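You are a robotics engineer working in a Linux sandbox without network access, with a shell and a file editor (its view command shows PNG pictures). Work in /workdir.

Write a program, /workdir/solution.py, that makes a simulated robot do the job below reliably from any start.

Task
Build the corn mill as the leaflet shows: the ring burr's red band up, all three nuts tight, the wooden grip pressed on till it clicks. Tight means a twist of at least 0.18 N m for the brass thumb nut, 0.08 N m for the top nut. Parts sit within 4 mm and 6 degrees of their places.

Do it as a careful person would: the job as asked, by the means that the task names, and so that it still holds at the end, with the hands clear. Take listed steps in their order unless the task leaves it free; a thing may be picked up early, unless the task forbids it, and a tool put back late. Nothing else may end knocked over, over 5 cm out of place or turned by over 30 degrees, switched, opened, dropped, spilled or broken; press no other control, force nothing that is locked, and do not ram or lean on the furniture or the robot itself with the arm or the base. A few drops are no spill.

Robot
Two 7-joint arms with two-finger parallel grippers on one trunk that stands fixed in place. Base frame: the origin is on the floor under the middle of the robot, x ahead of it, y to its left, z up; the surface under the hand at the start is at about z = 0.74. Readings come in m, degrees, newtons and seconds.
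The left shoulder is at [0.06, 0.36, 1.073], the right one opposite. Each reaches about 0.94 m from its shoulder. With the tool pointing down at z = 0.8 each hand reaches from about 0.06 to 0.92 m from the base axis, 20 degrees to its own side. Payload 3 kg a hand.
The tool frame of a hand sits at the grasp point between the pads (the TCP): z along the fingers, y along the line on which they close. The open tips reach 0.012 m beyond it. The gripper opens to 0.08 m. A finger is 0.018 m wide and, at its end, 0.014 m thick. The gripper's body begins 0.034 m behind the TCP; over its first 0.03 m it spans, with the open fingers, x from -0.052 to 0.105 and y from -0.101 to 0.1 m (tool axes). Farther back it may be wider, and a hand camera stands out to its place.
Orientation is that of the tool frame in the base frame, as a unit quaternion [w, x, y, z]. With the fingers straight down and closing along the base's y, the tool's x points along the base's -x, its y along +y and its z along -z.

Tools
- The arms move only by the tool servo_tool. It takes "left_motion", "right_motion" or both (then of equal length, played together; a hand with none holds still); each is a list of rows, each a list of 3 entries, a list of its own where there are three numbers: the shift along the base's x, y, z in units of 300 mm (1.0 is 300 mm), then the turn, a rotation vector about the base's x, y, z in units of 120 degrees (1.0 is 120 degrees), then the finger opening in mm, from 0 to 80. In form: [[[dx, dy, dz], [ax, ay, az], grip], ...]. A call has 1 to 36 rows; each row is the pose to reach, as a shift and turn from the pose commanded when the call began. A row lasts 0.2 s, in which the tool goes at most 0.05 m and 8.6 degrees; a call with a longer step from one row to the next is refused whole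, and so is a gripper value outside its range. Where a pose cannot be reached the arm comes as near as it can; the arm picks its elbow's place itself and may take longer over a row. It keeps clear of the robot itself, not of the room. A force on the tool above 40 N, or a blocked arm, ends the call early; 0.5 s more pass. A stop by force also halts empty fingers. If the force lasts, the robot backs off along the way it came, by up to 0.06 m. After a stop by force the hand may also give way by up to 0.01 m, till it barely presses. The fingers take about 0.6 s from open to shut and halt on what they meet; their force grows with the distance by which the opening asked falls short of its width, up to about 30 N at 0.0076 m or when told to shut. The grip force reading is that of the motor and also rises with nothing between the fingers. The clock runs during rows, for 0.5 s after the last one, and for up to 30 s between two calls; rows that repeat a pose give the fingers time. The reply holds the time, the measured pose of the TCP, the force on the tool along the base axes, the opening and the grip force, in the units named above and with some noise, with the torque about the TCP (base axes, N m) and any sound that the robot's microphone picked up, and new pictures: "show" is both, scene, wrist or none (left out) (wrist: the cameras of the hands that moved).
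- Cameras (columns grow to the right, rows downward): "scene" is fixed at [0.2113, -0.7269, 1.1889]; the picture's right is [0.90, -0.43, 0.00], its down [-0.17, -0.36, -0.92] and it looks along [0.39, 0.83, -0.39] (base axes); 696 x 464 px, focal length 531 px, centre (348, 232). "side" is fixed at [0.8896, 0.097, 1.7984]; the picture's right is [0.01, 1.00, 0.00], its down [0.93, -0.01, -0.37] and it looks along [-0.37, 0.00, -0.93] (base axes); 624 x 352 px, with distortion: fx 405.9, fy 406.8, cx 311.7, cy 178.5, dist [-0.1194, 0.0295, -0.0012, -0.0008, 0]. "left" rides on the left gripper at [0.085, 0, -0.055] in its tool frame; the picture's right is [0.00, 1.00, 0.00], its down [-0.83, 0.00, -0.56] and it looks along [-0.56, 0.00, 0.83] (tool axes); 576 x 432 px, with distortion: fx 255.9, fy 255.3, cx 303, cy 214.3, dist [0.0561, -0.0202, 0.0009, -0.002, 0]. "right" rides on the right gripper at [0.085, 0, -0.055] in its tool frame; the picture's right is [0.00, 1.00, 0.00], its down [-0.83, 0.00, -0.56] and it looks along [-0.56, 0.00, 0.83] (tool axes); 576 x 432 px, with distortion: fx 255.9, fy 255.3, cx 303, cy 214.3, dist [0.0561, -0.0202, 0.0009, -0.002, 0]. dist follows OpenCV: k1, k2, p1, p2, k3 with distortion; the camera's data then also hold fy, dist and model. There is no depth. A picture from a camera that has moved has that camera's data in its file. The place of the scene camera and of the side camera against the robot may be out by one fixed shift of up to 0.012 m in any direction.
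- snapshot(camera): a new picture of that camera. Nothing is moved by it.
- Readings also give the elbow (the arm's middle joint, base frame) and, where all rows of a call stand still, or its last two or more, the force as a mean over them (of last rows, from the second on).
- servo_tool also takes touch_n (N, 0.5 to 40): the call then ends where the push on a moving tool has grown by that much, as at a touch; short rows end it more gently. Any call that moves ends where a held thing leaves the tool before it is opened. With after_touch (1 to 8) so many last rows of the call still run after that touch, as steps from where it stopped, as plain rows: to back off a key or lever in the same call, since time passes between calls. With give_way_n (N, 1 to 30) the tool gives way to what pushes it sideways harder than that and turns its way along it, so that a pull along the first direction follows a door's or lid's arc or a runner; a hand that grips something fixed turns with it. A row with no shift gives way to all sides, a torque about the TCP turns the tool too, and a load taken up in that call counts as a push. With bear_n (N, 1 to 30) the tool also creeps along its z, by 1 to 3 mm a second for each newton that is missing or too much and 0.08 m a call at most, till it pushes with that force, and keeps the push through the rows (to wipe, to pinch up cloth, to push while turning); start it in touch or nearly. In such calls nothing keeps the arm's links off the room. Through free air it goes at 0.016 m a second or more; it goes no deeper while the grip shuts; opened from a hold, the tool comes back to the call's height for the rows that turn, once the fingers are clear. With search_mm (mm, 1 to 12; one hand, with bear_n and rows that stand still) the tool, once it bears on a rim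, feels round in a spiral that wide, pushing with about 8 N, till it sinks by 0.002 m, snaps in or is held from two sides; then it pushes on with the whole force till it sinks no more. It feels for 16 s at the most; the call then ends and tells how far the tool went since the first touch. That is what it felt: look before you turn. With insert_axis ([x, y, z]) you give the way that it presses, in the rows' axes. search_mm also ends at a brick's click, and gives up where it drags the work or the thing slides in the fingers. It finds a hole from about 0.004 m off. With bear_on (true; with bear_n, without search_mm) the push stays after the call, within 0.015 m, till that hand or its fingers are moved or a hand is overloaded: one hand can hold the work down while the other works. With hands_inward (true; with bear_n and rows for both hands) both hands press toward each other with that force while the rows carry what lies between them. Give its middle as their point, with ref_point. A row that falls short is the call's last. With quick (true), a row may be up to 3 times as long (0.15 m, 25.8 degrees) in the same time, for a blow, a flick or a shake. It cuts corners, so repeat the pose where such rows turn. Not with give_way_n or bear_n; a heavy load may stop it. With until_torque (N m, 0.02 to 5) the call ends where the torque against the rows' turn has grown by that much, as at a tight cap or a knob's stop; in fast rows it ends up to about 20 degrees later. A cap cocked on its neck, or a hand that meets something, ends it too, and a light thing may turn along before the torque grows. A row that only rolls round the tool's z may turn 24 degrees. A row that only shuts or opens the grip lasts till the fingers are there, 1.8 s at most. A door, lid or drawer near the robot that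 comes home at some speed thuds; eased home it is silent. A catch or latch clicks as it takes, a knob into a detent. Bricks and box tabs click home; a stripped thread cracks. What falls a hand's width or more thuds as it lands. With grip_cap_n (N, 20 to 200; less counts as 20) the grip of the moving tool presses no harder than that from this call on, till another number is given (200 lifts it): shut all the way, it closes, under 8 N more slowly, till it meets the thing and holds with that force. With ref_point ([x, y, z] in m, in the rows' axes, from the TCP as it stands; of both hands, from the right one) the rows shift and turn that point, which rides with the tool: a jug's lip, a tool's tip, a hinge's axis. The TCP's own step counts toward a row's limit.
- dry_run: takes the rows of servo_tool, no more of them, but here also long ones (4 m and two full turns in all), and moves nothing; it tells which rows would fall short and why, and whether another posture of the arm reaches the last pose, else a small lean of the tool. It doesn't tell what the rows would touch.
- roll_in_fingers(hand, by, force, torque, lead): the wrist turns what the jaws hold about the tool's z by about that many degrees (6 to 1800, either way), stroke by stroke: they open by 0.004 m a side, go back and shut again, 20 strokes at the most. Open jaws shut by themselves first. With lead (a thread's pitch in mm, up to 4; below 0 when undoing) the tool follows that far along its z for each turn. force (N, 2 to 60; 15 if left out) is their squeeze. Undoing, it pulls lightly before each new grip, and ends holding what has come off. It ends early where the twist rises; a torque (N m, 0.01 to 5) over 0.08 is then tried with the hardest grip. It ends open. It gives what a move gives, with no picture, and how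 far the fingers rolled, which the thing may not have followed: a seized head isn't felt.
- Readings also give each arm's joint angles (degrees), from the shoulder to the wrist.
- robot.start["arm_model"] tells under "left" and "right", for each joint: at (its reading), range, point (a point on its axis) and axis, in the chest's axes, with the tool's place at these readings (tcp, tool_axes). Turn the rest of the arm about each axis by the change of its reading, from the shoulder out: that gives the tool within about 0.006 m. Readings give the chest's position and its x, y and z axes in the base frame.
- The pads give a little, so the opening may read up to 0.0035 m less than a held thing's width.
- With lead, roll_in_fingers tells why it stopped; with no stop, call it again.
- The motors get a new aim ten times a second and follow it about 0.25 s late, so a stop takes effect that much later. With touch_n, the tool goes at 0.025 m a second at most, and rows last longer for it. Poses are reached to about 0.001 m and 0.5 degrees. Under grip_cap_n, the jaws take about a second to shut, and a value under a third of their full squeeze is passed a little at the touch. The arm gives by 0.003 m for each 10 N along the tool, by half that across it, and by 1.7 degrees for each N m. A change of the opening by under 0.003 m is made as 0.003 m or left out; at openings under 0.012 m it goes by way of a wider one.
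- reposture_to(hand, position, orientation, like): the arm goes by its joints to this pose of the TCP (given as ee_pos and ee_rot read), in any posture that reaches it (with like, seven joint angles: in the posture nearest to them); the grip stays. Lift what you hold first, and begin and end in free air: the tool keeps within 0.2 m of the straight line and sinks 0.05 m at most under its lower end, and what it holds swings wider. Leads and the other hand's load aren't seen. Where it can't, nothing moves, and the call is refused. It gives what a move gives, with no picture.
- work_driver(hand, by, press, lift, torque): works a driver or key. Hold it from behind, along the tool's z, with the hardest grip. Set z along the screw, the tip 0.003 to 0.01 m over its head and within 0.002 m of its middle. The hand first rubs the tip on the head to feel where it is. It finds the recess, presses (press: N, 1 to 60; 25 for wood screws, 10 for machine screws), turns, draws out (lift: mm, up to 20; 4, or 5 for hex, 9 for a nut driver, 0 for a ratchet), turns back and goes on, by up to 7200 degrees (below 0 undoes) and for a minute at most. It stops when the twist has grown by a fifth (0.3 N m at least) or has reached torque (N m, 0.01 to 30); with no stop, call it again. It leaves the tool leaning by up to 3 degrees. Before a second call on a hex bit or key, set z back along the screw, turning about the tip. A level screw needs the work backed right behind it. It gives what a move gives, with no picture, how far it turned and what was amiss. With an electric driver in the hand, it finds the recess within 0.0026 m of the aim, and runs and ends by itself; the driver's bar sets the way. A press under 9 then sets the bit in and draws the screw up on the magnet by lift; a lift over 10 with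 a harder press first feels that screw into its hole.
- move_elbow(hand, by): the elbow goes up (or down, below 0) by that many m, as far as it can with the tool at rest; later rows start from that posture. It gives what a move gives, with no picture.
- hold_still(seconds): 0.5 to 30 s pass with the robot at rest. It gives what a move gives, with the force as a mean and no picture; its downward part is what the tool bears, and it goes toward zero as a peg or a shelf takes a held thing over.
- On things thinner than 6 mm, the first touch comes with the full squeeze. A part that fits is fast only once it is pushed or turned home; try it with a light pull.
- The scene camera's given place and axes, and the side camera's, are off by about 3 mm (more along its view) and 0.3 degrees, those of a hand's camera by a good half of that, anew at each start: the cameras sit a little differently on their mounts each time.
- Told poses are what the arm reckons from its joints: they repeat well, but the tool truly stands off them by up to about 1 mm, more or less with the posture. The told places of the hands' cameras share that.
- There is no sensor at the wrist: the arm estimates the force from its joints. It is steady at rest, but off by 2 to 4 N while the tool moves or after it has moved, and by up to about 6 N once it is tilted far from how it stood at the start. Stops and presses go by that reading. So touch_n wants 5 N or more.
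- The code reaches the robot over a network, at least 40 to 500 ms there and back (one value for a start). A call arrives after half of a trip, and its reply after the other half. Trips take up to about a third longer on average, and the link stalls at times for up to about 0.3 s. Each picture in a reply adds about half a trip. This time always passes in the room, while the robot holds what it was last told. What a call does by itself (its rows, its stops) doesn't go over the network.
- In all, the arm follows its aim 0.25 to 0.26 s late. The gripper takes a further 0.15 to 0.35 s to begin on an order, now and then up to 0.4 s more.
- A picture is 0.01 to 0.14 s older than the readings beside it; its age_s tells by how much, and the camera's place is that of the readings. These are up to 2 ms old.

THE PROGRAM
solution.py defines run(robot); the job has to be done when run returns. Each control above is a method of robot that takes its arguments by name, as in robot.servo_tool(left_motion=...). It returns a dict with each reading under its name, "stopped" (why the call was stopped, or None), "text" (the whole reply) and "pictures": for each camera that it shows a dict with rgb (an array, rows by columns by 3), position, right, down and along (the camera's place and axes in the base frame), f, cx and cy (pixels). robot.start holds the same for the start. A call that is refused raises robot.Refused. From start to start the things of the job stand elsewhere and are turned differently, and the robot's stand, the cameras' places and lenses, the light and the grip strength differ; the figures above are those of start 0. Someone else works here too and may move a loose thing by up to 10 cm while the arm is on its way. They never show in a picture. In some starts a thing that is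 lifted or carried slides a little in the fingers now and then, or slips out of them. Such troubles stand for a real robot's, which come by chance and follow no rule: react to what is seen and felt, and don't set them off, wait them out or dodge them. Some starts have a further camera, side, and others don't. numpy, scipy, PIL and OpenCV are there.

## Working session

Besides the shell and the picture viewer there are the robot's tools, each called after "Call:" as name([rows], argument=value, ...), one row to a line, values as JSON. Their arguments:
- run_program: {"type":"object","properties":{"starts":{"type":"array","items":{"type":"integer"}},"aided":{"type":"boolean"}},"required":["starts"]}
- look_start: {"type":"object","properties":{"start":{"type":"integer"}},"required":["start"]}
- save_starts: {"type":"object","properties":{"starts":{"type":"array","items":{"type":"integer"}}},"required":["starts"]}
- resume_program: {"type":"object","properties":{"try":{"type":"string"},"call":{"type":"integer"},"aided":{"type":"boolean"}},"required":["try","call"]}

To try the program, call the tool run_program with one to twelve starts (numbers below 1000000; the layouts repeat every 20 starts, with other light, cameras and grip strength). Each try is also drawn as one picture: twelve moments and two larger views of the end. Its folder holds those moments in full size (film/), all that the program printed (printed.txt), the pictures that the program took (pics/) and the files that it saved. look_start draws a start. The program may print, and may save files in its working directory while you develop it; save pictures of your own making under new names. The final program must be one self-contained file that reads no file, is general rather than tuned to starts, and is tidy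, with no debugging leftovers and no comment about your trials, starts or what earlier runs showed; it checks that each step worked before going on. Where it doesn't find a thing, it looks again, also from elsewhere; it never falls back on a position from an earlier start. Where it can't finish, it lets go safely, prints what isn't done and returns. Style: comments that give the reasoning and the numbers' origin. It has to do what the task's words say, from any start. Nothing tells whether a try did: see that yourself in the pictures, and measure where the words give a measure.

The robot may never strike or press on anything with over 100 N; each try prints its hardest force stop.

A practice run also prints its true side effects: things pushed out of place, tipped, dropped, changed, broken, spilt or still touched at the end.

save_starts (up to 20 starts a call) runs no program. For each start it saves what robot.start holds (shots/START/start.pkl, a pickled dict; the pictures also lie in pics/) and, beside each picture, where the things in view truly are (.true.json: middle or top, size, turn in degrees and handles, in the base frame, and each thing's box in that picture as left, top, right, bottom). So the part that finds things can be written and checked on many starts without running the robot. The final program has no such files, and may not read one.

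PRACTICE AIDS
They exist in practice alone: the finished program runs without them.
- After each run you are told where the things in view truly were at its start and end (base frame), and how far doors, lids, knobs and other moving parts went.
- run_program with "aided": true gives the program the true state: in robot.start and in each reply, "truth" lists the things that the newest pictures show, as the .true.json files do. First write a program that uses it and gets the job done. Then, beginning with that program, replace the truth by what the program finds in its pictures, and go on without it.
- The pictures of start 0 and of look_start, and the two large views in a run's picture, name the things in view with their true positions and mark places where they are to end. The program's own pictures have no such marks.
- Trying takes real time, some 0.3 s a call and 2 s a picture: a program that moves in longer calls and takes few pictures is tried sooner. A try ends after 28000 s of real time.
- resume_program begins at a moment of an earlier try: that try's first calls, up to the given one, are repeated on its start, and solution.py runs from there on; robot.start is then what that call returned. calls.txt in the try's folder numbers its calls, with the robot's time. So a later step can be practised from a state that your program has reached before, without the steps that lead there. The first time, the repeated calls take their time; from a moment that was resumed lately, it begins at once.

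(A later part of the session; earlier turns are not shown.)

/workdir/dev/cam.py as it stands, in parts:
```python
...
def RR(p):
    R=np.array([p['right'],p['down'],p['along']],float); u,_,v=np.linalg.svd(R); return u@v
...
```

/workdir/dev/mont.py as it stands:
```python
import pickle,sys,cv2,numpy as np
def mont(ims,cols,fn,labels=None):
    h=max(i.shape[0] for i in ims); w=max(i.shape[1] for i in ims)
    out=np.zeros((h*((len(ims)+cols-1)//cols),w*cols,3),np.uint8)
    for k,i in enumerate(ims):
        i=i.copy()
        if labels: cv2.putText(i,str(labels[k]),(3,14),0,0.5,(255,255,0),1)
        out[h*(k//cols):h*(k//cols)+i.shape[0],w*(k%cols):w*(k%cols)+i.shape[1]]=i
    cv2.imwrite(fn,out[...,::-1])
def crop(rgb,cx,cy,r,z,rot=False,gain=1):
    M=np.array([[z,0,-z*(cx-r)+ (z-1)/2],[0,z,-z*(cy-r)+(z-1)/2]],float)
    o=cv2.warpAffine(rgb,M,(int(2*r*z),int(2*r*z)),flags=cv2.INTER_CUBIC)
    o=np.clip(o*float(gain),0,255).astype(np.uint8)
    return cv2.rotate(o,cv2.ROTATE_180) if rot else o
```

View /workdir/v/a.png

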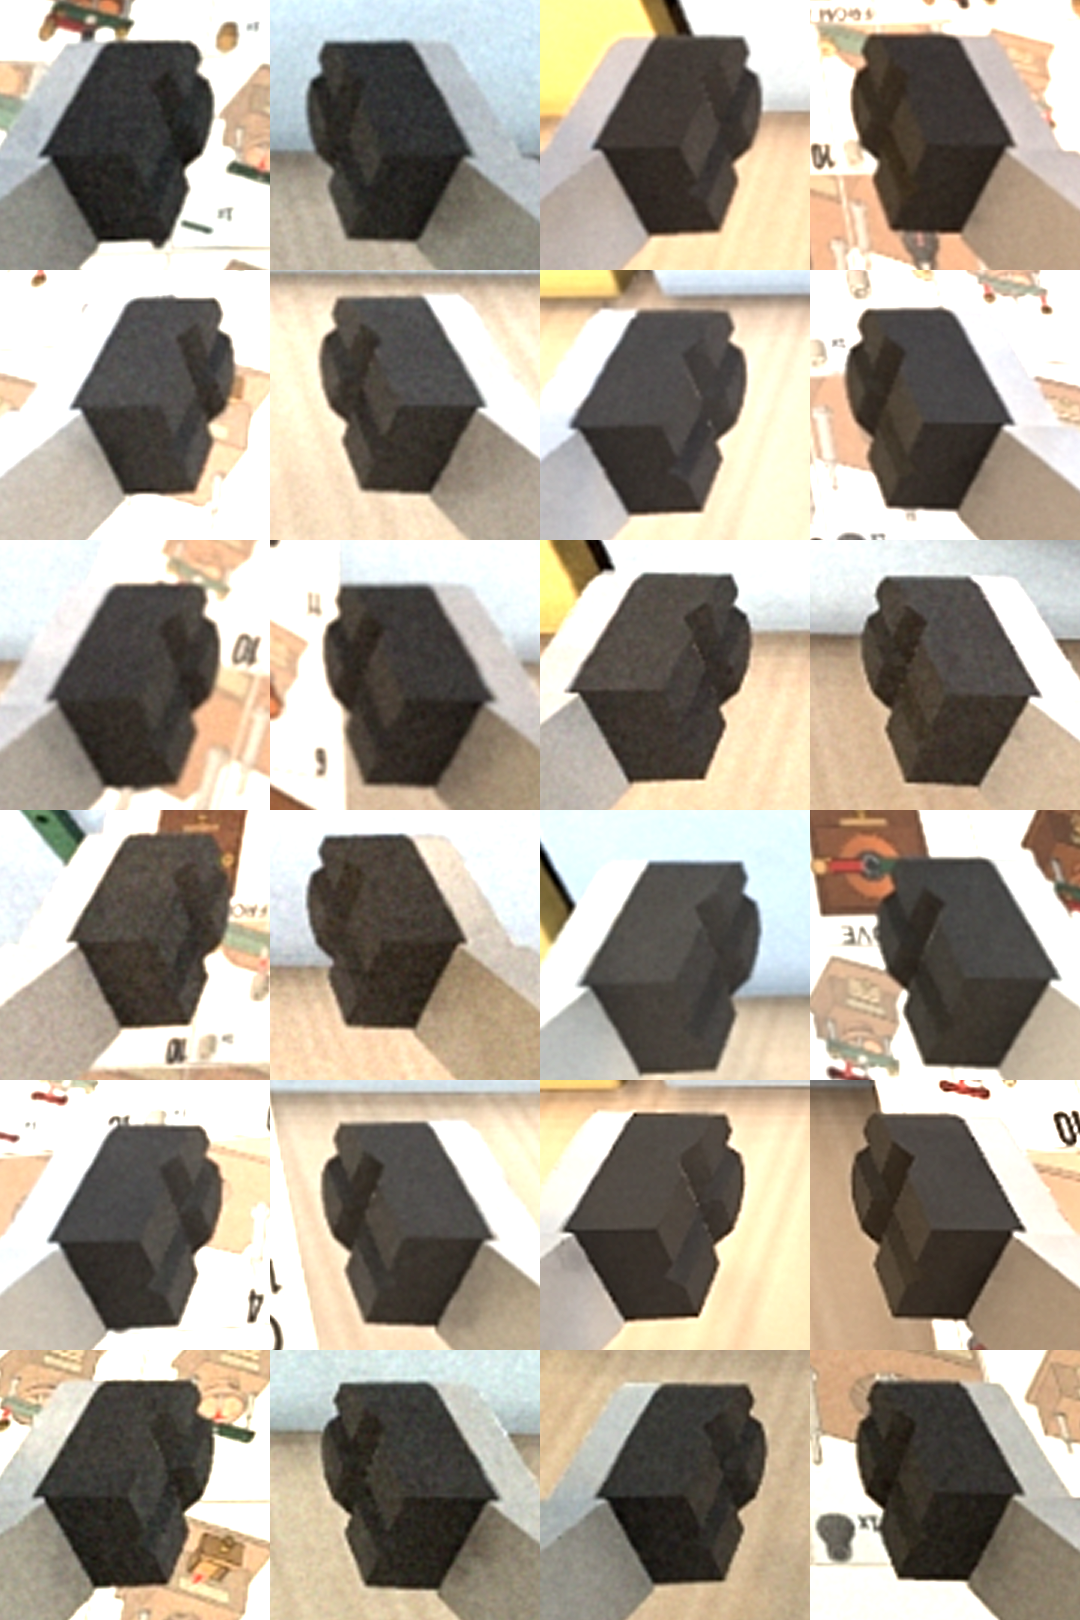

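```bash
cd /workdir; cat > dev/t5.py <<'EOF'
import sys; sys.path.insert(0,'dev')
from mont import *
from cam import *
from scipy.spatial.transform import Rotation as Rot
np.set_printoptions(suppress=True,linewidth=200)
for r in ('003_start4','004_start7'):
  d=pickle.load(open('runs/%s/log.pkl'%r,'rb'))
  for e in d[::2]:
    p=e['pic'];q=list(e['q']); R=Rot.from_quat(q[1:]+q[:1]).as_matrix()
    o=R.T@(p['position']-e['p']); A=RR(p)@R; N=np.array([[0,1,0],[-0.827,0,-0.5623],[-0.5623,0,0.827]])
    print(e['hand'],e['p'],np.round(o*1000,1),np.round(Rot.from_matrix(N.T@A).as_rotvec(degrees=True),2))
EOF
python3 dev/t5.py
```

```text
left [0.4508 0.0598 0.9414] [ 86.5   0.4 -54.2] [-0.01  0.   -0.06]
left [0.5171 0.0602 0.9278] [ 85.7   0.5 -53.5] [ 0.07  0.05 -0.09]
left [0.4777 0.0986 0.958 ] [ 85.2  -1.7 -54.4] [-0.01 -0.   -0.01]
left [0.3805 0.3383 0.8167] [ 85.4   0.8 -53.2] [-0.12  0.1  -0.07]
left [0.4697 0.3425 0.9326] [ 86.4   0.3 -54.1] [-0.01  0.1  -0.03]
left [0.443  0.3636 0.9457] [ 86.9  -1.2 -54.7] [0.   0.03 0.02]
left [0.631  0.432  0.9074] [ 86.2   0.1 -53.4] [ 0.08  0.1  -0.1 ]
left [0.372  0.498  0.9736] [ 86.5   0.9 -54.1] [ 0.05  0.09 -0.1 ]
left [0.3503 0.5453 0.9741] [ 86.6  -0.9 -54.6] [0.04 0.04 0.01]
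left [0.5365 0.2181 1.0603] [ 86.2  -1.1 -54.5] [ 0.02  0.21 -0.11]
left [0.5598 0.1786 1.0199] [ 85.9  -1.2 -53.7] [ 0.06  0.02 -0.03]
right [ 0.7155 -0.204   0.7686] [ 85.3   0.1 -55. ] [-0.06  0.1  -0.07]
right [ 0.4639 -0.181   0.7995] [ 85.    0.1 -55.1] [-0.05  0.05 -0.13]
right [ 0.4369 -0.2018  0.8112] [ 85.3   0.  -54.8] [-0.11 -0.09 -0.07]
right [ 0.6051 -0.1562  0.7739] [ 84.5  -0.4 -54.9] [-0.05  0.02 -0.17]
right [0.3631 0.034  0.7957] [ 85.1   0.3 -54.8] [-0.14  0.03 -0.09]
right [0.2805 0.0835 0.808 ] [ 84.8  -0.3 -54.7] [-0.1  -0.02 -0.09]
right [ 0.3494 -0.1907  0.7735] [ 84.   -0.4 -55. ] [ 0.07 -0.09 -0.05]
right [ 0.6119 -0.1048  0.9944] [ 85.2   0.3 -55.1] [-0.07 -0.02 -0.17]
right [ 0.5833 -0.1255  0.8046] [ 84.9   0.  -55.6] [-0.14  0.   -0.14]
left [0.4503 0.0716 1.1128] [ 85.   -0.8 -53.6] [ 0.08  0.14 -0.03]
left [0.4503 0.0716 1.1128] [ 85.   -0.9 -53.7] [ 0.09  0.15 -0.03]
left [0.4503 0.0716 1.1128] [ 85.   -0.9 -53.7] [ 0.09  0.15 -0.03]
left [0.4503 0.0716 1.1128] [ 85.   -0.9 -53.7] [ 0.09  0.16 -0.03]
left [0.6473 0.254  0.8036] [ 86.6  -0.5 -54.3] [-0.07  0.03 -0.08]
left [0.603  0.2529 0.8129] [ 85.7  -0.9 -54.8] [-0.02  0.06 -0.01]
left [0.7221 0.4136 0.777 ] [ 85.6  -0.4 -54.5] [-0.01  0.13  0.  ]
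left [0.3906 0.4021 0.8353] [ 85.6  -0.4 -53.8] [-0.09  0.21 -0.02]
left [0.3582 0.4021 0.9651] [ 85.5  -0.6 -54.4] [0.04 0.05 0.06]
left [0.6037 0.3443 0.8061] [ 85.2  -0.  -54. ] [-0.1   0.2   0.06]
left [0.4369 0.2605 0.878 ] [ 85.1  -0.8 -54.5] [ 0.06 -0.03  0.01]
left [0.4755 0.1941 0.9069] [ 84.9  -0.8 -54.3] [ 0.02  0.03 -0.14]
```

```bash
cd /workdir
cat > dev/exp.py <<'EOF'
import math, pickle, time
import numpy as np, cv2
from scipy.spatial.transform import Rotation as Rot
np.set_printoptions(suppress=True,precision=4,linewidth=200)
def quat2R(q): return Rot.from_quat([q[1],q[2],q[3],q[0]]).as_matrix()
def Rz(d): return Rot.from_euler('z',d,degrees=True).as_matrix()
def Ry(d): return Rot.from_euler('y',d,degrees=True).as_matrix()
DOWN=np.diag([-1.,1.,-1.])
def down(yaw,tilt=0): return Rz(yaw)@Ry(tilt)@DOWN
NOTE=open('notes.txt','w')
def note(*a): print(*a,file=NOTE,flush=True)
STD=('t:','chest','left_','right_','left joints','right joints')
class Arm:
    def __init__(s,robot,hand):
        s.robot=robot; s.hand=hand; s.last=robot.start; s.g=min(80,s.last[hand+'_gripper_width']*1000)
        if s.rd('gripper_force')>5: s.g=0
    def rd(s,k): return np.array(s.last[s.hand+'_'+k])
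    p=property(lambda s:s.rd('ee_pos')); R=property(lambda s:quat2R(s.rd('ee_rot')))
    def got(s,r,tag=''):
        s.last=r
        note(tag,s.hand,'t',r['t'],'p',s.p,'F',s.rd('contact_force'),'T',s.rd('torque'),'w',s.rd('gripper_width'),s.rd('gripper_force'),'q',s.rd('joint angles').round(),[l for l in r['text'].split('\n') if not l.startswith(STD)] or '')
        return r
    def rel(s,d=(0,0,0),rv=(0,0,0),g=None,step=0.04,astep=8,hold=0,**kw):
        d=np.array(d,float); rv=np.array(rv,float); g=s.g if g is None else g
        n=max(1,int(math.ceil(max(np.linalg.norm(d)/step,np.linalg.norm(rv)/astep)))); k=0
        while k<n:
            m=min(n-k,36-hold)
            rows=[[list(d*(i+1)/n/0.3),list(rv*(i+1)/n/120),float(g)] for i in range(m)]
            rows+= [rows[-1]]*hold; k+=m
            s.got(s.robot.servo_tool(**{s.hand+'_motion':rows},**kw),str(kw or '')); s.g=g
            if s.last['stopped']: break
        return s.last
    def move(s,p=None,R=None,g=None,turn=0,**kw):
        d=np.zeros(3) if p is None else np.array(p)-s.p
        rv=np.zeros(3) if R is None else Rot.from_matrix(R@s.R.T).as_rotvec(degrees=True)
        return s.rel(d,rv,g,**kw)
    def go(s,p,R,g=None,z=1.03):
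        if s.p[2]<z-0.005: s.move([s.p[0],s.p[1],z])
        s.move([p[0],p[1],max(z,p[2])],R,g)
        s.move(p,R,step=0.025); s.move(p,R)
    def grip(s,g,**kw): return s.rel(g=g,hold=2,**kw)
    def snap(s,cam=None): 
        r=s.robot.snapshot(camera=cam or s.hand); s.lastsnap=r; return r['pictures'][cam or s.hand]
CAM=np.array([0.085,0,-0.055]); AL=np.array([-0.5623,0,0.827])
def view_pose(tgt,dist,yaw,pitch):
    R=down(yaw,pitch); return np.array(tgt)-R@AL*dist-R@CAM,R
def truth(r):
    T={}
    for t in r['truth']: T.setdefault(t['name'],[]).append(t)
    return T
LOG=[]
def log(tag,arm,cam=None):
    pic=arm.snap(cam); LOG.append(dict(tag=tag,pic=pic,p=arm.p,q=arm.rd('ee_rot'),w=arm.rd('gripper_width'),hand=arm.hand,truth=arm.lastsnap.get('truth')))
    pickle.dump(LOG,open('log.pkl','wb'))
    return truth(arm.lastsnap) if 'truth' in arm.lastsnap else None
def show(T,*names):
    for n in names:
        for t in T.get(n,[]): note('   TRUTH',{k:v for k,v in t.items() if k not in('box',)})
def V(*a): return np.array(a,float)
EOF
cat dev/exp.py > solution.py; cat >> solution.py <<'EOF'
def run(robot):
    T=truth(robot.start)
    L=Arm(robot,'left'); Rr=Arm(robot,'right')
    c=lambda n,i=0: np.array(T[n][i]['centre']); yaw=lambda n,i=0:T[n][i]['yaw']
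    by=yaw('mill body'); B=Rz(by); O=c('mill body')+B@V(0,0.0225,0); O[2]=0.74
    b=lambda x,y,z: O+B@V(x,y,z)/1000
    Rr.move([0.4,-0.5,1.1])
    # drawer
    D=Rz(yaw('meal drawer')); g=c('meal drawer')+D@V(0,-0.018,0); g[2]=0.74+0.024
    R=down(yaw('meal drawer')+90,-15)
    L.go(g+[0,0,0.06],R,z=0.93); log('drawer pre',L); L.move(g,R,step=0.02); L.grip(0); log('drawer held',L)
    R=down(by+90,-15)
    L.go(b(0,-58-83-8,24+14+10),R,z=0.88); show(log('drawer front',L),'meal drawer')
    L.move(b(0,-58-83-8,24+14+1.5),step=0.005)
    L.move(b(0,-58-25,24+14+1.5),step=0.005,touch_n=8); show(log('drawer in',L),'meal drawer','mill body')
    L.grip(80); L.move(L.p+B@V(0,-0.02,0.045)); L.grip(0); L.move(b(0,-58-12-32-25,85)); L.move(b(0,-58-12-32-25,40),step=0.02)
    L.move(b(0,-58-30,40),step=0.005,touch_n=7); show(log('drawer home',L),'meal drawer','mill body')
    L.move(L.p+B@V(0,-0.02,0.0)); 
    # spindle
    s=c('spindle'); R=down(yaw('spindle')+90)
    g=V(s[0],s[1],0.889-0.028)
    L.go(g+[0,0,0.05],R,g=40); L.move(g,R,step=0.02); L.grip(0); log('spindle held',L)
    L.rel([0,0,0.04],step=0.01); show(log('spindle lifted',L),'spindle','peg block')
    R=down(by+90)
    L.go(b(0,0,100+115),R,z=1.03); show(log('spindle over',L),'spindle')
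    p,Rv=view_pose(b(0,0,125),0.15,60,-35); Rr.go(p,Rv,z=1.05); log('spindle side',Rr)
    Rr.move(Rr.p+[-0.05,-0.1,0.05])
    L.move(b(0,0,72+115),R,step=0.01); log('spindle at bush',L)
    L.move(b(0,0,45+115),step=0.003,touch_n=6); show(log('spindle down',L),'spindle')
    L.grip(40); L.rel([0,0,0.06]); show(log('spindle free',L),'spindle','mill body')
    log('scene',L,'scene')
EOF
```

```text
(no output)
```

Call:
run_program(starts=[15], aided=true)

```text
start 15: the program ran to its end; ended at 60 s after 50 calls; force stops 3, the hardest at 47 N; side effects: none; picture: runs/005_start15/film.png
truly, at the start (base frame, m): mill body middle [0.529, 0.069, 0.82], turned -93.0 degrees; meal drawer middle [0.374, 0.249, 0.758], turned -88.0 degrees; spindle middle [0.505, 0.216, 0.818], turned -102.0 degrees; cone burr middle [0.767, 0.289, 0.754], turned -79.0 degrees; ring burr middle [0.674, 0.159, 0.754], turned 89.0 degrees; copper hopper middle [0.565, 0.371, 0.765], turned 114.0 degrees; bridge middle [0.579, -0.286, 0.746], turned -118.0 degrees; spacer middle [0.357, 0.132, 0.75], turned 31.0 degrees; crank middle [0.506, -0.114, 0.751], turned 143.0 degrees; brass thumb nut middle [0.375, -0.124, 0.747], turned 161.0 degrees; brass thumb nut middle [0.467, -0.219, 0.747], turned -87.0 degrees; top nut middle [0.37, 0.043, 0.75], turned -67.0 degrees; wooden grip middle [0.683, -0.163, 0.756], turned -142.0 degrees; peg block middle [0.505, 0.216, 0.75], turned -102.0 degrees; mill leaflet middle [0.847, -0.033, 0.873], turned -90.0 degrees
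truly, at the end (base frame, m): mill body middle [0.529, 0.069, 0.82], turned -93.0 degrees; meal drawer middle [0.374, 0.249, 0.758], turned -88.0 degrees; spindle middle [0.642, 0.103, 0.748], turned -168.0 degrees; cone burr middle [0.767, 0.289, 0.754], turned -79.0 degrees; ring burr middle [0.675, 0.159, 0.754], turned 89.0 degrees; copper hopper middle [0.565, 0.371, 0.765], turned 114.0 degrees; bridge middle [0.579, -0.286, 0.746], turned -118.0 degrees; spacer middle [0.357, 0.132, 0.75], turned 31.0 degrees; crank middle [0.506, -0.114, 0.751], turned 143.0 degrees; brass thumb nut middle [0.375, -0.124, 0.747], turned 161.0 degrees; brass thumb nut middle [0.467, -0.219, 0.747], turned -87.0 degrees; top nut middle [0.37, 0.043, 0.75], turned -67.0 degrees; wooden grip middle [0.683, -0.163, 0.756], turned -142.0 degrees; peg block middle [0.504, 0.216, 0.75], turned -102.0 degrees; mill leaflet middle [0.847, -0.033, 0.873], turned -90.0 degrees
```

```bash
cd /workdir; cut -c1-420 runs/005*/notes.txt | grep -E "TRUTH|\['|touch|w 0.0[0-6]" 
```

```text
   TRUTH {'name': 'meal drawer', 'centre': [0.374, 0.249, 0.758], 'size': [0.072, 0.13, 0.036], 'yaw': -88.0, 'tilt': 0, 'foot_top_z': [0.74, 0.776]}
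{'touch_n': 8} left t 19.4 p [0.4689 0.072  0.7793] F [-1.2 -0.6  0.2] T [-0.04 -0.12  0.  ] w 0.0 27.1 q [ 57.  27. -20. 142. -10.  -0.  47.] 
   TRUTH {'name': 'meal drawer', 'centre': [0.374, 0.249, 0.758], 'size': [0.072, 0.13, 0.036], 'yaw': -88.0, 'tilt': 0, 'foot_top_z': [0.74, 0.776]}
   TRUTH {'name': 'mill body', 'centre': [0.529, 0.069, 0.82], 'size': [0.176, 0.185, 0.161], 'yaw': -93.0, 'tilt': 0, 'foot_top_z': [0.74, 0.901]}
{'touch_n': 7} left t 28.8 p [0.4636 0.0719 0.7801] F [-0.5 -0.7 -0.4] T [-0.01 -0.13  0.12] w 0.0 27.4 q [ 57.  27. -20. 143. -12.  -1.  49.] 
   TRUTH {'name': 'meal drawer', 'centre': [0.374, 0.249, 0.758], 'size': [0.072, 0.13, 0.036], 'yaw': -88.0, 'tilt': 0, 'foot_top_z': [0.74, 0.776]}
   TRUTH {'name': 'mill body', 'centre': [0.529, 0.069, 0.82], 'size': [0.176, 0.185, 0.161], 'yaw': -93.0, 'tilt': 0, 'foot_top_z': [0.74, 0.901]}
 left t 33.1 p [0.5052 0.2155 1.0307] F [-1.5 -0.3 -0.2] T [-0.1  -0.17  0.06] w 0.04 0.1 q [ 68. -16. -49. 137. -15.  55.  17.] 
 left t 34.7 p [0.5055 0.2158 0.9109] F [-0.9  0.5 -0.6] T [-0.13 -0.18  0.09] w 0.04 0.1 q [ 71.   3. -52. 143.   4.  35.   3.] 
 left t 35.5 p [0.5045 0.2161 0.9109] F [-1.3 -0.4 -0.9] T [ 0.05 -0.12  0.05] w 0.04 0.1 q [ 71.   3. -52. 143.   4.  35.   3.] 
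 left t 36.7 p [0.5054 0.2164 0.8611] F [-0.4 -0.2 -0.2] T [-0.06 -0.09  0.22] w 0.04 0.1 q [ 68.  14. -48. 143.  22.  29. -10.] 
 left t 38.5 p [0.5054 0.216  0.8611] F [ 0.   0.1 -0.6] T [-0.03 -0.06  0.14] w 0.0074 34.7 q [ 68.  14. -48. 143.  22.  29. -10.] 
 left t 40.0 p [0.5049 0.2161 0.9011] F [-0.5 -0.5 -2. ] T [ 0.03 -0.15 -0.06] w 0.0074 35.0 q [ 73.   6. -54. 144.   8.  33.   0.] 
   TRUTH {'name': 'spindle', 'centre': [0.504, 0.216, 0.857], 'size': [0.016, 0.016, 0.143], 'yaw': -102.0, 'tilt': 0, 'foot_top_z': [0.786, 0.929]}
   TRUTH {'name': 'peg block', 'centre': [0.504, 0.216, 0.75], 'size': [0.06, 0.06, 0.021], 'yaw': -102.0, 'tilt': 0, 'foot_top_z': [0.74, 0.761]}
 left t 41.5 p [0.5054 0.2159 1.0303] F [-1.6 -0.2 -1.3] T [-0.01 -0.13 -0.02] w 0.0074 34.9 q [ 71. -18. -52. 137. -17.  55.  19.] 
 left t 42.9 p [0.5514 0.068  1.0291] F [-0.6  0.5 -1.6] T [-0.13 -0.07  0.05] w 0.0074 35.4 q [ 77.   9. -48. 117.   8.  57.  22.] 
 left t 44.0 p [0.5513 0.0677 0.9558] F [ 0.9 -0.1 -0.8] T [0.07 0.03 0.1 ] w 0.0074 34.4 q [ 76.  17. -47. 121.  17.  48.  16.] 
 left t 44.8 p [0.552  0.0675 0.9548] F [ 0.4 -0.4 -1.3] T [0.05 0.05 0.04] w 0.0074 35.1 q [ 76.  18. -47. 120.  17.  49.  16.] 
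   TRUTH {'name': 'spindle', 'centre': [0.551, 0.068, 0.911], 'size': [0.016, 0.016, 0.143], 'yaw': -93.0, 'tilt': 0, 'foot_top_z': [0.84, 0.983]}
 right t 47.9 p [ 0.5059 -0.0717  1.0596] F [-0.4 -0.6  0.4] T [-0.04 -0.13  0.08] w 0.08 0.0 q [ 36. -11.  -3. 142.  23.  24. -34.] ['right hand out of reach, approached as far as the arm can: row 12 (row 12: the arm would meet the other arm; short by 0.031 m and 4.0 degrees)']
 right t 52.1 p [ 0.5202 -0.0086  0.9818] F [-1.2 -1.5  1.3] T [-0.04 -0.07  0.11] w 0.08 0.0 q [ 134.  -36. -105.  134.  -74.   12.   32.] ['stops so far: 1, the hardest at 47 N', 'stopped in row 7 (right hand): the force on the tool passed its limit at 47 N (the readings are from after the stop) (hand on the other arm); the commanded pose is now the measured one']
 right t 53.1 p [0.527  0.009  0.9655] F [-2.7 -0.9  0.9] T [-0.09 -0.27  0.15] w 0.08 0.1 q [ 141.  -39. -110.  130.  -76.   12.   31.] ['stops so far: 2, the hardest at 47 N', 'stopped in row 2 (left hand): the force on the tool passed its limit at 44 N (the readings are from after the stop) (hand on the other arm); the commanded pose is now the measured one']
 right t 54.6 p [ 0.4775 -0.0915  1.0153] F [-1.5  1.3  0.7] T [-0.28 -0.1  -0.06] w 0.08 0.0 q [102. -42. -82. 149. -66.  18.  16.] ['stops so far: 2, the hardest at 47 N']
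 left t 55.9 p [0.559  0.0918 0.9239] F [-2.7 -0.3  4.3] T [ 0.05 -0.04  0.04] w 0.0075 34.6 q [ 70.  22. -44. 120.  22.  50.  15.] ['stops so far: 3, the hardest at 47 N', 'stopped in row 3 (left hand): the force on the tool passed its limit at 46 N (the readings are from after the stop); the commanded pose is now the measured one']
{'touch_n': 6} left t 57.1 p [0.5593 0.0914 0.9241] F [-0.6 -1.5  1.3] T [-0.2  -0.23  0.19] w 0.0074 35.1 q [ 70.  22. -44. 120.  22.  50.  15.] ['stops so far: 3, the hardest at 47 N', "stopped in row 3 (left hand): the force on the tool changed by as much as was asked; the commanded pose now lies on the row's line, as far along as the tool got"]
   TRUTH {'name': 'spindle', 'centre': [0.552, 0.091, 0.882], 'size': [0.016, 0.016, 0.143], 'yaw': -86.0, 'tilt': 8, 'foot_top_z': [0.81, 0.954]}
 left t 58.8 p [0.5593 0.0928 0.9225] F [-1.5  0.5 -1.2] T [-0.15 -0.2   0.15] w 0.0403 0.1 q [ 70.  22. -44. 120.  22.  50.  14.] ['stops so far: 3, the hardest at 47 N']
 left t 59.8 p [0.5588 0.0924 0.9822] F [-1.3 -1.2 -0.8] T [ 0.18 -0.16  0.09] w 0.0403 0.1 q [ 72.  15. -46. 118.  15.  56.  19.] ['stops so far: 3, the hardest at 47 N']
   TRUTH {'name': 'spindle', 'centre': [0.645, 0.103, 0.747], 'size': [0.016, 0.016, 0.143], 'yaw': -169.0, 'tilt': 93, 'foot_top_z': [0.735, 0.76]}
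   TRUTH {'name': 'mill body', 'centre': [0.529, 0.069, 0.82], 'size': [0.176, 0.185, 0.161], 'yaw': -93.0, 'tilt': 0, 'foot_top_z': [0.74, 0.901]}
```

```bash
cd /workdir; cut -c1-330 runs/005*/notes.txt | head -14; python3 -c "
import sys; sys.path.insert(0,'dev')
from mont import *
d=pickle.load(open('runs/005_start15/log.pkl','rb'))
print([(i,e['tag']) for i,e in enumerate(d)])
mont([d[i]['pic']['rgb'][::-1,::-1] for i in (0,1,5,7)],2,'v/a.png')
"
```

```text
 right t 2.4 p [ 0.3994 -0.5001  1.0995] F [ 0.3  0.  -0.3] T [-0.04 -0.04  0.  ] w 0.08 0.0 q [ -5. -35. -15. 147.  -9.  68. -14.] 
 left t 5.2 p [0.3561 0.2478 0.9296] F [ 0.  -1.6 -0.1] T [0.13 0.01 0.24] w 0.08 0.0 q [ 56. -41. -48. 174. -62.  37.  67.] 
 left t 6.0 p [0.3562 0.2482 0.9161] F [-0.6 -0.6 -0.4] T [-0.1  -0.06  0.03] w 0.08 0.2 q [ 58. -37. -50. 174. -66.  34.  69.] ["left hand out of reach, approached as far as the arm can: row 1 (row 1: the arm would meet the robot's body; short by 0.007 m and 0.0 degrees)"]
 left t 6.8 p [0.3562 0.2484 0.916 ] F [-0.6 -0.7  0. ] T [-0.07 -0.09  0.08] w 0.08 0.1 q [ 58. -37. -50. 174. -66.  34.  69.] ["left hand out of reach, approached as far as the arm can: row 1 (row 1: the arm would meet the robot's body; short by 0.031 m and 0.0 degrees)"]
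 left t 7.7 p [0.3562 0.2485 0.916 ] F [-0.7 -0.6  0. ] T [-0.1  -0.11  0.09] w 0.08 0.1 q [ 58. -37. -50. 174. -66.  34.  69.] ["left hand out of reach, approached as far as the arm can: row 1 (row 1: the arm would meet the robot's body; short by 0.019 m and 0.0 degrees)"]
 left t 9.7 p [0.3562 0.2485 0.9155] F [-1.5 -1.4 -0.3] T [ 0.06 -0.15  0.13] w 0.0 27.1 q [ 58. -37. -50. 174. -66.  34.  69.] 
 left t 12.1 p [0.4032 0.0761 0.8805] F [-1.5 -1.3 -0.6] T [ 0.04 -0.2   0.01] w 0.0 27.1 q [ 85.   3. -47. 154. -30.  13.  64.] 
 left t 14.2 p [0.4023 0.0748 0.7878] F [-0.6 -1.4 -1. ] T [ 0.13 -0.11  0.16] w 0.0 27.4 q [ 72.  23. -29. 152. -10.  -3.  52.] 
 left t 15.0 p [0.4024 0.0759 0.7876] F [-0.9 -1.4 -1.5] T [ 0.18 -0.14  0.21] w 0.0 27.1 q [ 72.  23. -29. 152. -10.  -3.  52.] 
   TRUTH {'name': 'meal drawer', 'centre': [0.374, 0.249, 0.758], 'size': [0.072, 0.13, 0.036], 'yaw': -88.0, 'tilt': 0, 'foot_top_z': [0.74, 0.776]}
 left t 16.1 p [0.4025 0.0755 0.7798] F [-0.9  0.1  0. ] T [-0.06 -0.02  0.14] w 0.0 26.8 q [ 70.  24. -28. 152. -10.  -4.  52.] 
{'touch_n': 8} left t 19.4 p [0.4689 0.072  0.7793] F [-1.2 -0.6  0.2] T [-0.04 -0.12  0.  ] w 0.0 27.1 q [ 57.  27. -20. 142. -10.  -0.  47.] 
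   TRUTH {'name': 'meal drawer', 'centre': [0.374, 0.249, 0.758], 'size': [0.072, 0.13, 0.036], 'yaw': -88.0, 'tilt': 0, 'foot_top_z': [0.74, 0.776]}
   TRUTH {'name': 'mill body', 'centre': [0.529, 0.069, 0.82], 'size': [0.176, 0.185, 0.161], 'yaw': -93.0, 'tilt': 0, 'foot_top_z': [0.74, 0.901]}
[(0, 'drawer pre'), (1, 'drawer held'), (2, 'drawer front'), (3, 'drawer in'), (4, 'drawer home'), (5, 'spindle held'), (6, 'spindle lifted'), (7, 'spindle over'), (8, 'spindle side'), (9, 'spindle at bush'), (10, 'spindle down'), (11, 'spindle free'), (12, 'scene')]
```

View /workdir/v/a.png

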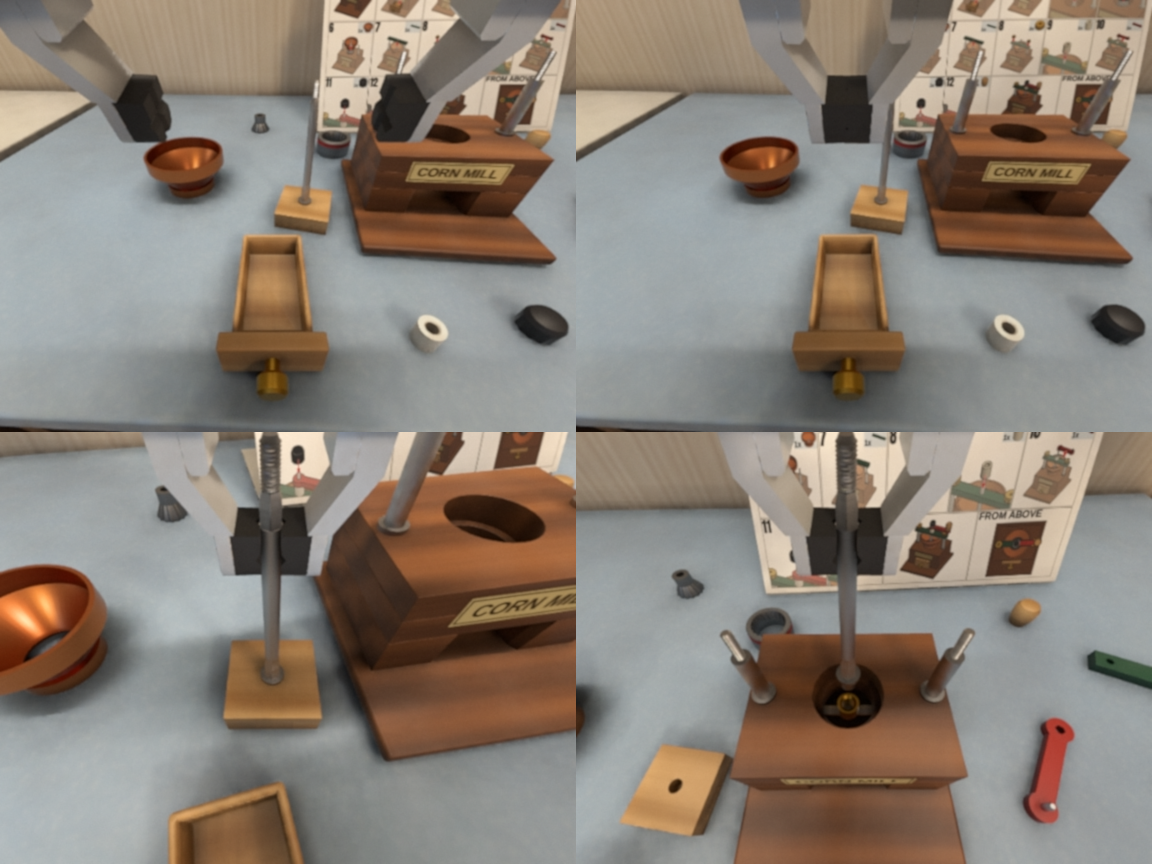

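```bash
cd /workdir
cat > dev/kin.py <<'EOF'
class Kinematics:
    def __init__(self, model, chest):
        self.at = np.radians(model["at"])
        self.low, self.high = np.radians(model["range"]).T
        self.point = np.array(model["point"]) + chest
        axis = np.array(model["axis"], float)
        self.axis = axis / np.linalg.norm(axis, axis=1)[:, None]
        self.tool = np.eye(4); self.tool[:3,:3]=Rot.from_matrix(np.array(model["tool_axes"]).T).as_matrix(); self.tool[:3,3]=np.array(model["tcp"]) + chest
    def links(self, q):
        q = np.atleast_2d(q); n=len(q)
        T = np.tile(np.eye(4), (n, 1, 1)); out = []
        for j in range(7):
            step = np.tile(np.eye(4), (n, 1, 1))
            step[:, :3, :3] = Rot.from_rotvec(np.outer(q[:, j] - self.at[j], self.axis[j])).as_matrix()
            step[:, :3, 3] = self.point[j] - step[:, :3, :3] @ self.point[j]
            T = T @ step; out.append(T)
        return np.stack(out, 1)
    def solve(self, poses, seeds, rounds=60, pull=1.0):
        q = np.array(seeds, float)
        mid, half = (self.high + self.low) / 2, (self.high - self.low) / 2
        for k in range(rounds):
            L = self.links(q); T = L[:, 6] @ self.tool
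            err = np.c_[poses[:, :3, 3] - T[:, :3, 3], 0.3 * Rot.from_matrix(poses[:, :3, :3] @ T[:, :3, :3].transpose(0, 2, 1)).as_rotvec()]
            ax = np.einsum("njab,jb->nja", L[:, :, :3, :3], self.axis)
            pt = np.einsum("njab,jb->nja", L[:, :, :3, :3], self.point) + L[:, :, :3, 3]
            J = np.concatenate([np.cross(ax, T[:, None, :3, 3] - pt), 0.3 * ax], 2).transpose(0, 2, 1)
            Jp = J.transpose(0, 2, 1) @ np.linalg.inv(J @ J.transpose(0, 2, 1) + 1e-4 * np.eye(6))
            want = -0.6 * ((q - mid) / half) ** 7; want[:, 2] -= 0.15 * q[:, 2]
            want *= pull * (k < rounds - 6)
            dq = want + np.einsum("nab,nb->na", Jp, err - np.einsum("nab,nb->na", J, want))
            dq /= np.maximum(1, np.abs(dq).max(1) / 0.35)[:, None]
            q = np.clip(q + dq, self.low, self.high)
        return q, np.linalg.norm(err, axis=1) < 0.001
EOF
cat dev/exp.py dev/kin.py > solution.py; cat >> solution.py <<'EOF'
def P(p,R):
    T=np.eye(4); T[:3,:3]=R; T[:3,3]=p; return T
def run(robot):
    L=Arm(robot,'left'); Rr=Arm(robot,'right')
    K={h:Kinematics(robot.start['arm_model'][h],np.array(robot.start['chest position'])) for h in('left','right')}
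    def rp(A,p,R):
        k=K[A.hand]
        seeds=np.radians([[0,10,0,110,0,60,a] for a in(-150,-45,60)])
        q,ok=k.solve(np.tile(P(p,R),(3,1,1)),seeds)
        i=np.argmax(ok); note('plan',np.degrees(q[i]).round(1),ok)
        x,y,z,w=Rot.from_matrix(R).as_quat()
        t0=time.time()
        try:
            A.got(robot.reposture_to(hand=A.hand,position=list(p),orientation=[w,x,y,z],like=list(np.degrees(q[i]))),'RP')
        except robot.Refused as e: note('REFUSED',e)
        note('   real',time.time()-t0,'err',A.p-p,Rot.from_matrix(R@A.R.T).as_rotvec(degrees=True), 'fk',(k.links(np.radians(A.rd('joint angles')))[0,6]@k.tool)[:3,3]-A.p)
    rp(Rr,[0.3,-0.7,1.15],down(-45))
    rp(L,[0.5,0.3,1.05],down(0))
    rp(L,[0.55,0.07,1.0],down(180,45))
    rp(L,[0.55,0.07,1.0],down(0,45))
    rp(L,[0.55,0.07,1.0],down(-90,45))
    rp(L,[0.55,0.07,1.0],down(180,0))
    rp(L,[0.55,0.07,1.0],down(90,0))
    rp(L,[0.29,-0.28,0.95],down(-60,0))
    L.rel([0,0,-0.1]); L.rel([0,0,0.1])
    rp(L,[0.3,0.7,1.15],down(45))
    rp(Rr,[0.29,0.43,0.92],down(60))
    Rr.rel([0,0,-0.08]); Rr.rel([0,0,0.08])
    t0=time.time(); Rr.snap(); note('snap',time.time()-t0)
    t0=time.time(); note(robot.dry_run(right_motion=[[[0.5,-1.5,0.5],[0,0,-1],80]])['text'],time.time()-t0)
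EOF
```

```text
(no output)
```

Call:
run_program(starts=[15])

```text
start 15: the program ran to its end; ended at 30 s after 16 calls; force stops 0; side effects: none; picture: runs/006_start15/film.png
truly, at the start (base frame, m): mill body middle [0.529, 0.069, 0.82], turned -93.0 degrees; meal drawer middle [0.374, 0.249, 0.758], turned -88.0 degrees; spindle middle [0.505, 0.216, 0.818], turned -102.0 degrees; cone burr middle [0.767, 0.289, 0.754], turned -79.0 degrees; ring burr middle [0.674, 0.159, 0.754], turned 89.0 degrees; copper hopper middle [0.565, 0.371, 0.765], turned 114.0 degrees; bridge middle [0.579, -0.286, 0.746], turned -118.0 degrees; spacer middle [0.357, 0.132, 0.75], turned 31.0 degrees; crank middle [0.506, -0.114, 0.751], turned 143.0 degrees; brass thumb nut middle [0.375, -0.124, 0.747], turned 161.0 degrees; brass thumb nut middle [0.467, -0.219, 0.747], turned -87.0 degrees; top nut middle [0.37, 0.043, 0.75], turned -67.0 degrees; wooden grip middle [0.683, -0.163, 0.756], turned -142.0 degrees; peg block middle [0.505, 0.216, 0.75], turned -102.0 degrees; mill leaflet middle [0.847, -0.033, 0.873], turned -90.0 degrees
truly, at the end (base frame, m): mill body middle [0.529, 0.069, 0.82], turned -93.0 degrees; meal drawer middle [0.374, 0.249, 0.758], turned -88.0 degrees; spindle middle [0.505, 0.216, 0.818], turned -102.0 degrees; cone burr middle [0.767, 0.289, 0.754], turned -79.0 degrees; ring burr middle [0.674, 0.159, 0.754], turned 89.0 degrees; copper hopper middle [0.565, 0.371, 0.765], turned 114.0 degrees; bridge middle [0.579, -0.286, 0.746], turned -118.0 degrees; spacer middle [0.357, 0.132, 0.75], turned 31.0 degrees; crank middle [0.506, -0.114, 0.751], turned 143.0 degrees; brass thumb nut middle [0.375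, -0.124, 0.747], turned 161.0 degrees; brass thumb nut middle [0.467, -0.219, 0.747], turned -87.0 degrees; top nut middle [0.37, 0.043, 0.75], turned -67.0 degrees; wooden grip middle [0.683, -0.163, 0.756], turned -142.0 degrees
```

```bash
cd /workdir; cut -c1-330 runs/006*/notes.txt 
```

```text
plan [-53.2 -25.7  -1.3 133.2  -0.6  72.6  -9.2] [False  True  True]
RP right t 2.9 p [ 0.2997 -0.6998  1.1502] F [ 0.  -0.7  0.7] T [ 0.21 -0.03  0.02] w 0.08 0.0 q [-52. -26.  -2. 133.  -1.  73.  -9.] 
   real 3.409005641937256 err [-0.0003  0.0002  0.0002] [-0.0439 -0.1059  0.178 ] fk [0.0003 0.0001 0.0005]
plan [  7.5 -16.4   0.3 139.7   0.1  56.6   7.7] [ True  True  True]
RP left t 4.4 p [0.5002 0.3003 1.0499] F [-0.6 -0.3 -0.6] T [-0.05 -0.16  0.14] w 0.08 0.0 q [  8. -16.   0. 140.   0.  56.   8.] 
   real 1.5433955192565918 err [ 0.0002  0.0003 -0.0001] [0.1146 0.     0.    ] fk [-0.0001 -0.0002  0.0002]
plan [ 29.1   1.7   0.5 135.1 -84.1  20.6 -74.4] [ True  True False]
RP left t 7.2 p [0.55   0.0703 1.0001] F [-1.8 -1.2 -0.5] T [-0.04 -0.05  0.3 ] w 0.08 0.0 q [ 21.   2.   8. 135. -84.  21. -75.] 
   real 2.95074725151062 err [0.     0.0003 0.0001] [-0.2555  0.0282  0.0182] fk [-0.0001 -0.0003  0.0006]
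plan [ 24.   35.   -0.2  79.   17.5 107.7  22.7] [ True  True  True]
RP left t 10.4 p [0.5501 0.0696 1.0004] F [0.  1.7 1.1] T [-0.1  -0.32  0.06] w 0.08 0.0 q [ 23.  35.   0.  79.  17. 108.  23.] 
   real 3.22765851020813 err [ 0.0001 -0.0004  0.0004] [ 0.1059 -0.178  -0.0439] fk [0.0002 0.0001 0.0001]
plan [ 41.6  25.6   0.2  95.5 -31.9  92.2 -39.6] [ True  True  True]
RP left t 12.7 p [0.5495 0.0704 1.0005] F [-2.7  0.4 -0.6] T [-0.11 -0.23 -0.05] w 0.08 0.1 q [ 41.  26.   1.  96. -32.  92. -39.] 
   real 2.6014273166656494 err [-0.0005  0.0004  0.0005] [ 0.0282  0.1058 -0.0438] fk [-0.0001 -0.0007 -0.    ]
plan [  29.2    8.1    1.4  119.2   -0.2   52.7 -149.2] [ True  True False]
RP left t 16.1 p [0.5499 0.0698 0.9997] F [-0.5  1.1  0.3] T [-0.15 -0.04  0.06] w 0.08 0.0 q [  25.    8.    5.  119.   -1.   52. -149.] 
   real 3.6112711429595947 err [-0.0001 -0.0002 -0.0003] [ 0.2292 -0.     -0.1146] fk [0.0003 0.     0.0003]
plan [ -43.2   61.9   93.3  114.2  -62.9   81.6 -200.2] [ True  True  True]
RP left t 19.6 p [0.5503 0.0704 1.    ] F [-0.9 -0.3 -0.5] T [-0.1  -0.18  0.06] w 0.08 0.0 q [ -43.   60.   92.  114.  -61.   80. -201.] 
   real 3.434849739074707 err [0.0003 0.0004 0.    ] [-0.2429  0.081  -0.081 ] fk [-0.      0.0004 -0.0001]
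plan [69.1 29.8  1.3 94.7 -0.8 55.5 10.7] [ True  True  True]
REFUSED it found no way there; nothing moved
   real 0.3943629264831543 err [0.2603 0.3504 0.05  ] [   0.0208    0.3465 -150.0807] fk [-0.      0.0004 -0.0001]
 left t 20.9 p [0.5497 0.0692 0.8994] F [-1.  -0.6 -0.5] T [ 0.1  -0.07  0.04] w 0.08 0.1 q [ -40.   64.   82.  117.  -70.   72. -198.] 
 left t 22.1 p [0.5497 0.0703 1.0001] F [ 0.   1.8 -0.8] T [-0.28  0.01 -0.01] w 0.08 0.0 q [ -43.   60.   92.  114.  -62.   80. -201.] 
plan [-53.2 -25.7  -1.3 133.2  -0.6  72.5  -9.2] [False  True  True]
RP left t 27.4 p [0.2999 0.7001 1.1499] F [ 0.   0.5 -0.4] T [-0.1  -0.18  0.03] w 0.08 0.0 q [-53. -26.  -1. 133.  -0.  72.  -9.] 
   real 4.7296462059021 err [-0.0001  0.0001 -0.0001] [ 0.1679  0.1936 -0.2838] fk [ 0.0003 -0.0003 -0.0002]
plan [73.6 62.9  0.4 42.  -0.4 74.5 13.9] [False False False]
REFUSED it found no way there; nothing moved
   real 0.5020945072174072 err [ 0.0097 -1.1298  0.2302] [  0.0662  -0.1147 105.178 ] fk [0.0003 0.0001 0.0005]
 right t 28.5 p [ 0.3001 -0.6995  1.07  ] F [-0.5  1.2  1. ] T [ 0.01 -0.05  0.09] w 0.08 0.1 q [-52. -23.  -3. 142.  -2.  60.  -8.] 
 right t 29.4 p [ 0.3001 -0.6994  1.1504] F [0.1 0.2 1.3] T [-0.09 -0.04  0.05] w 0.08 0.1 q [-51. -26.  -3. 133.  -2.  73.  -8.] 
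snap 1.2499942779541016
right hand would fall short: row 1 (row 1: the arm is stretched; short by 0.191 m and 46.0 degrees; no clear posture reaches the last pose from here) 0.63592529296875
```

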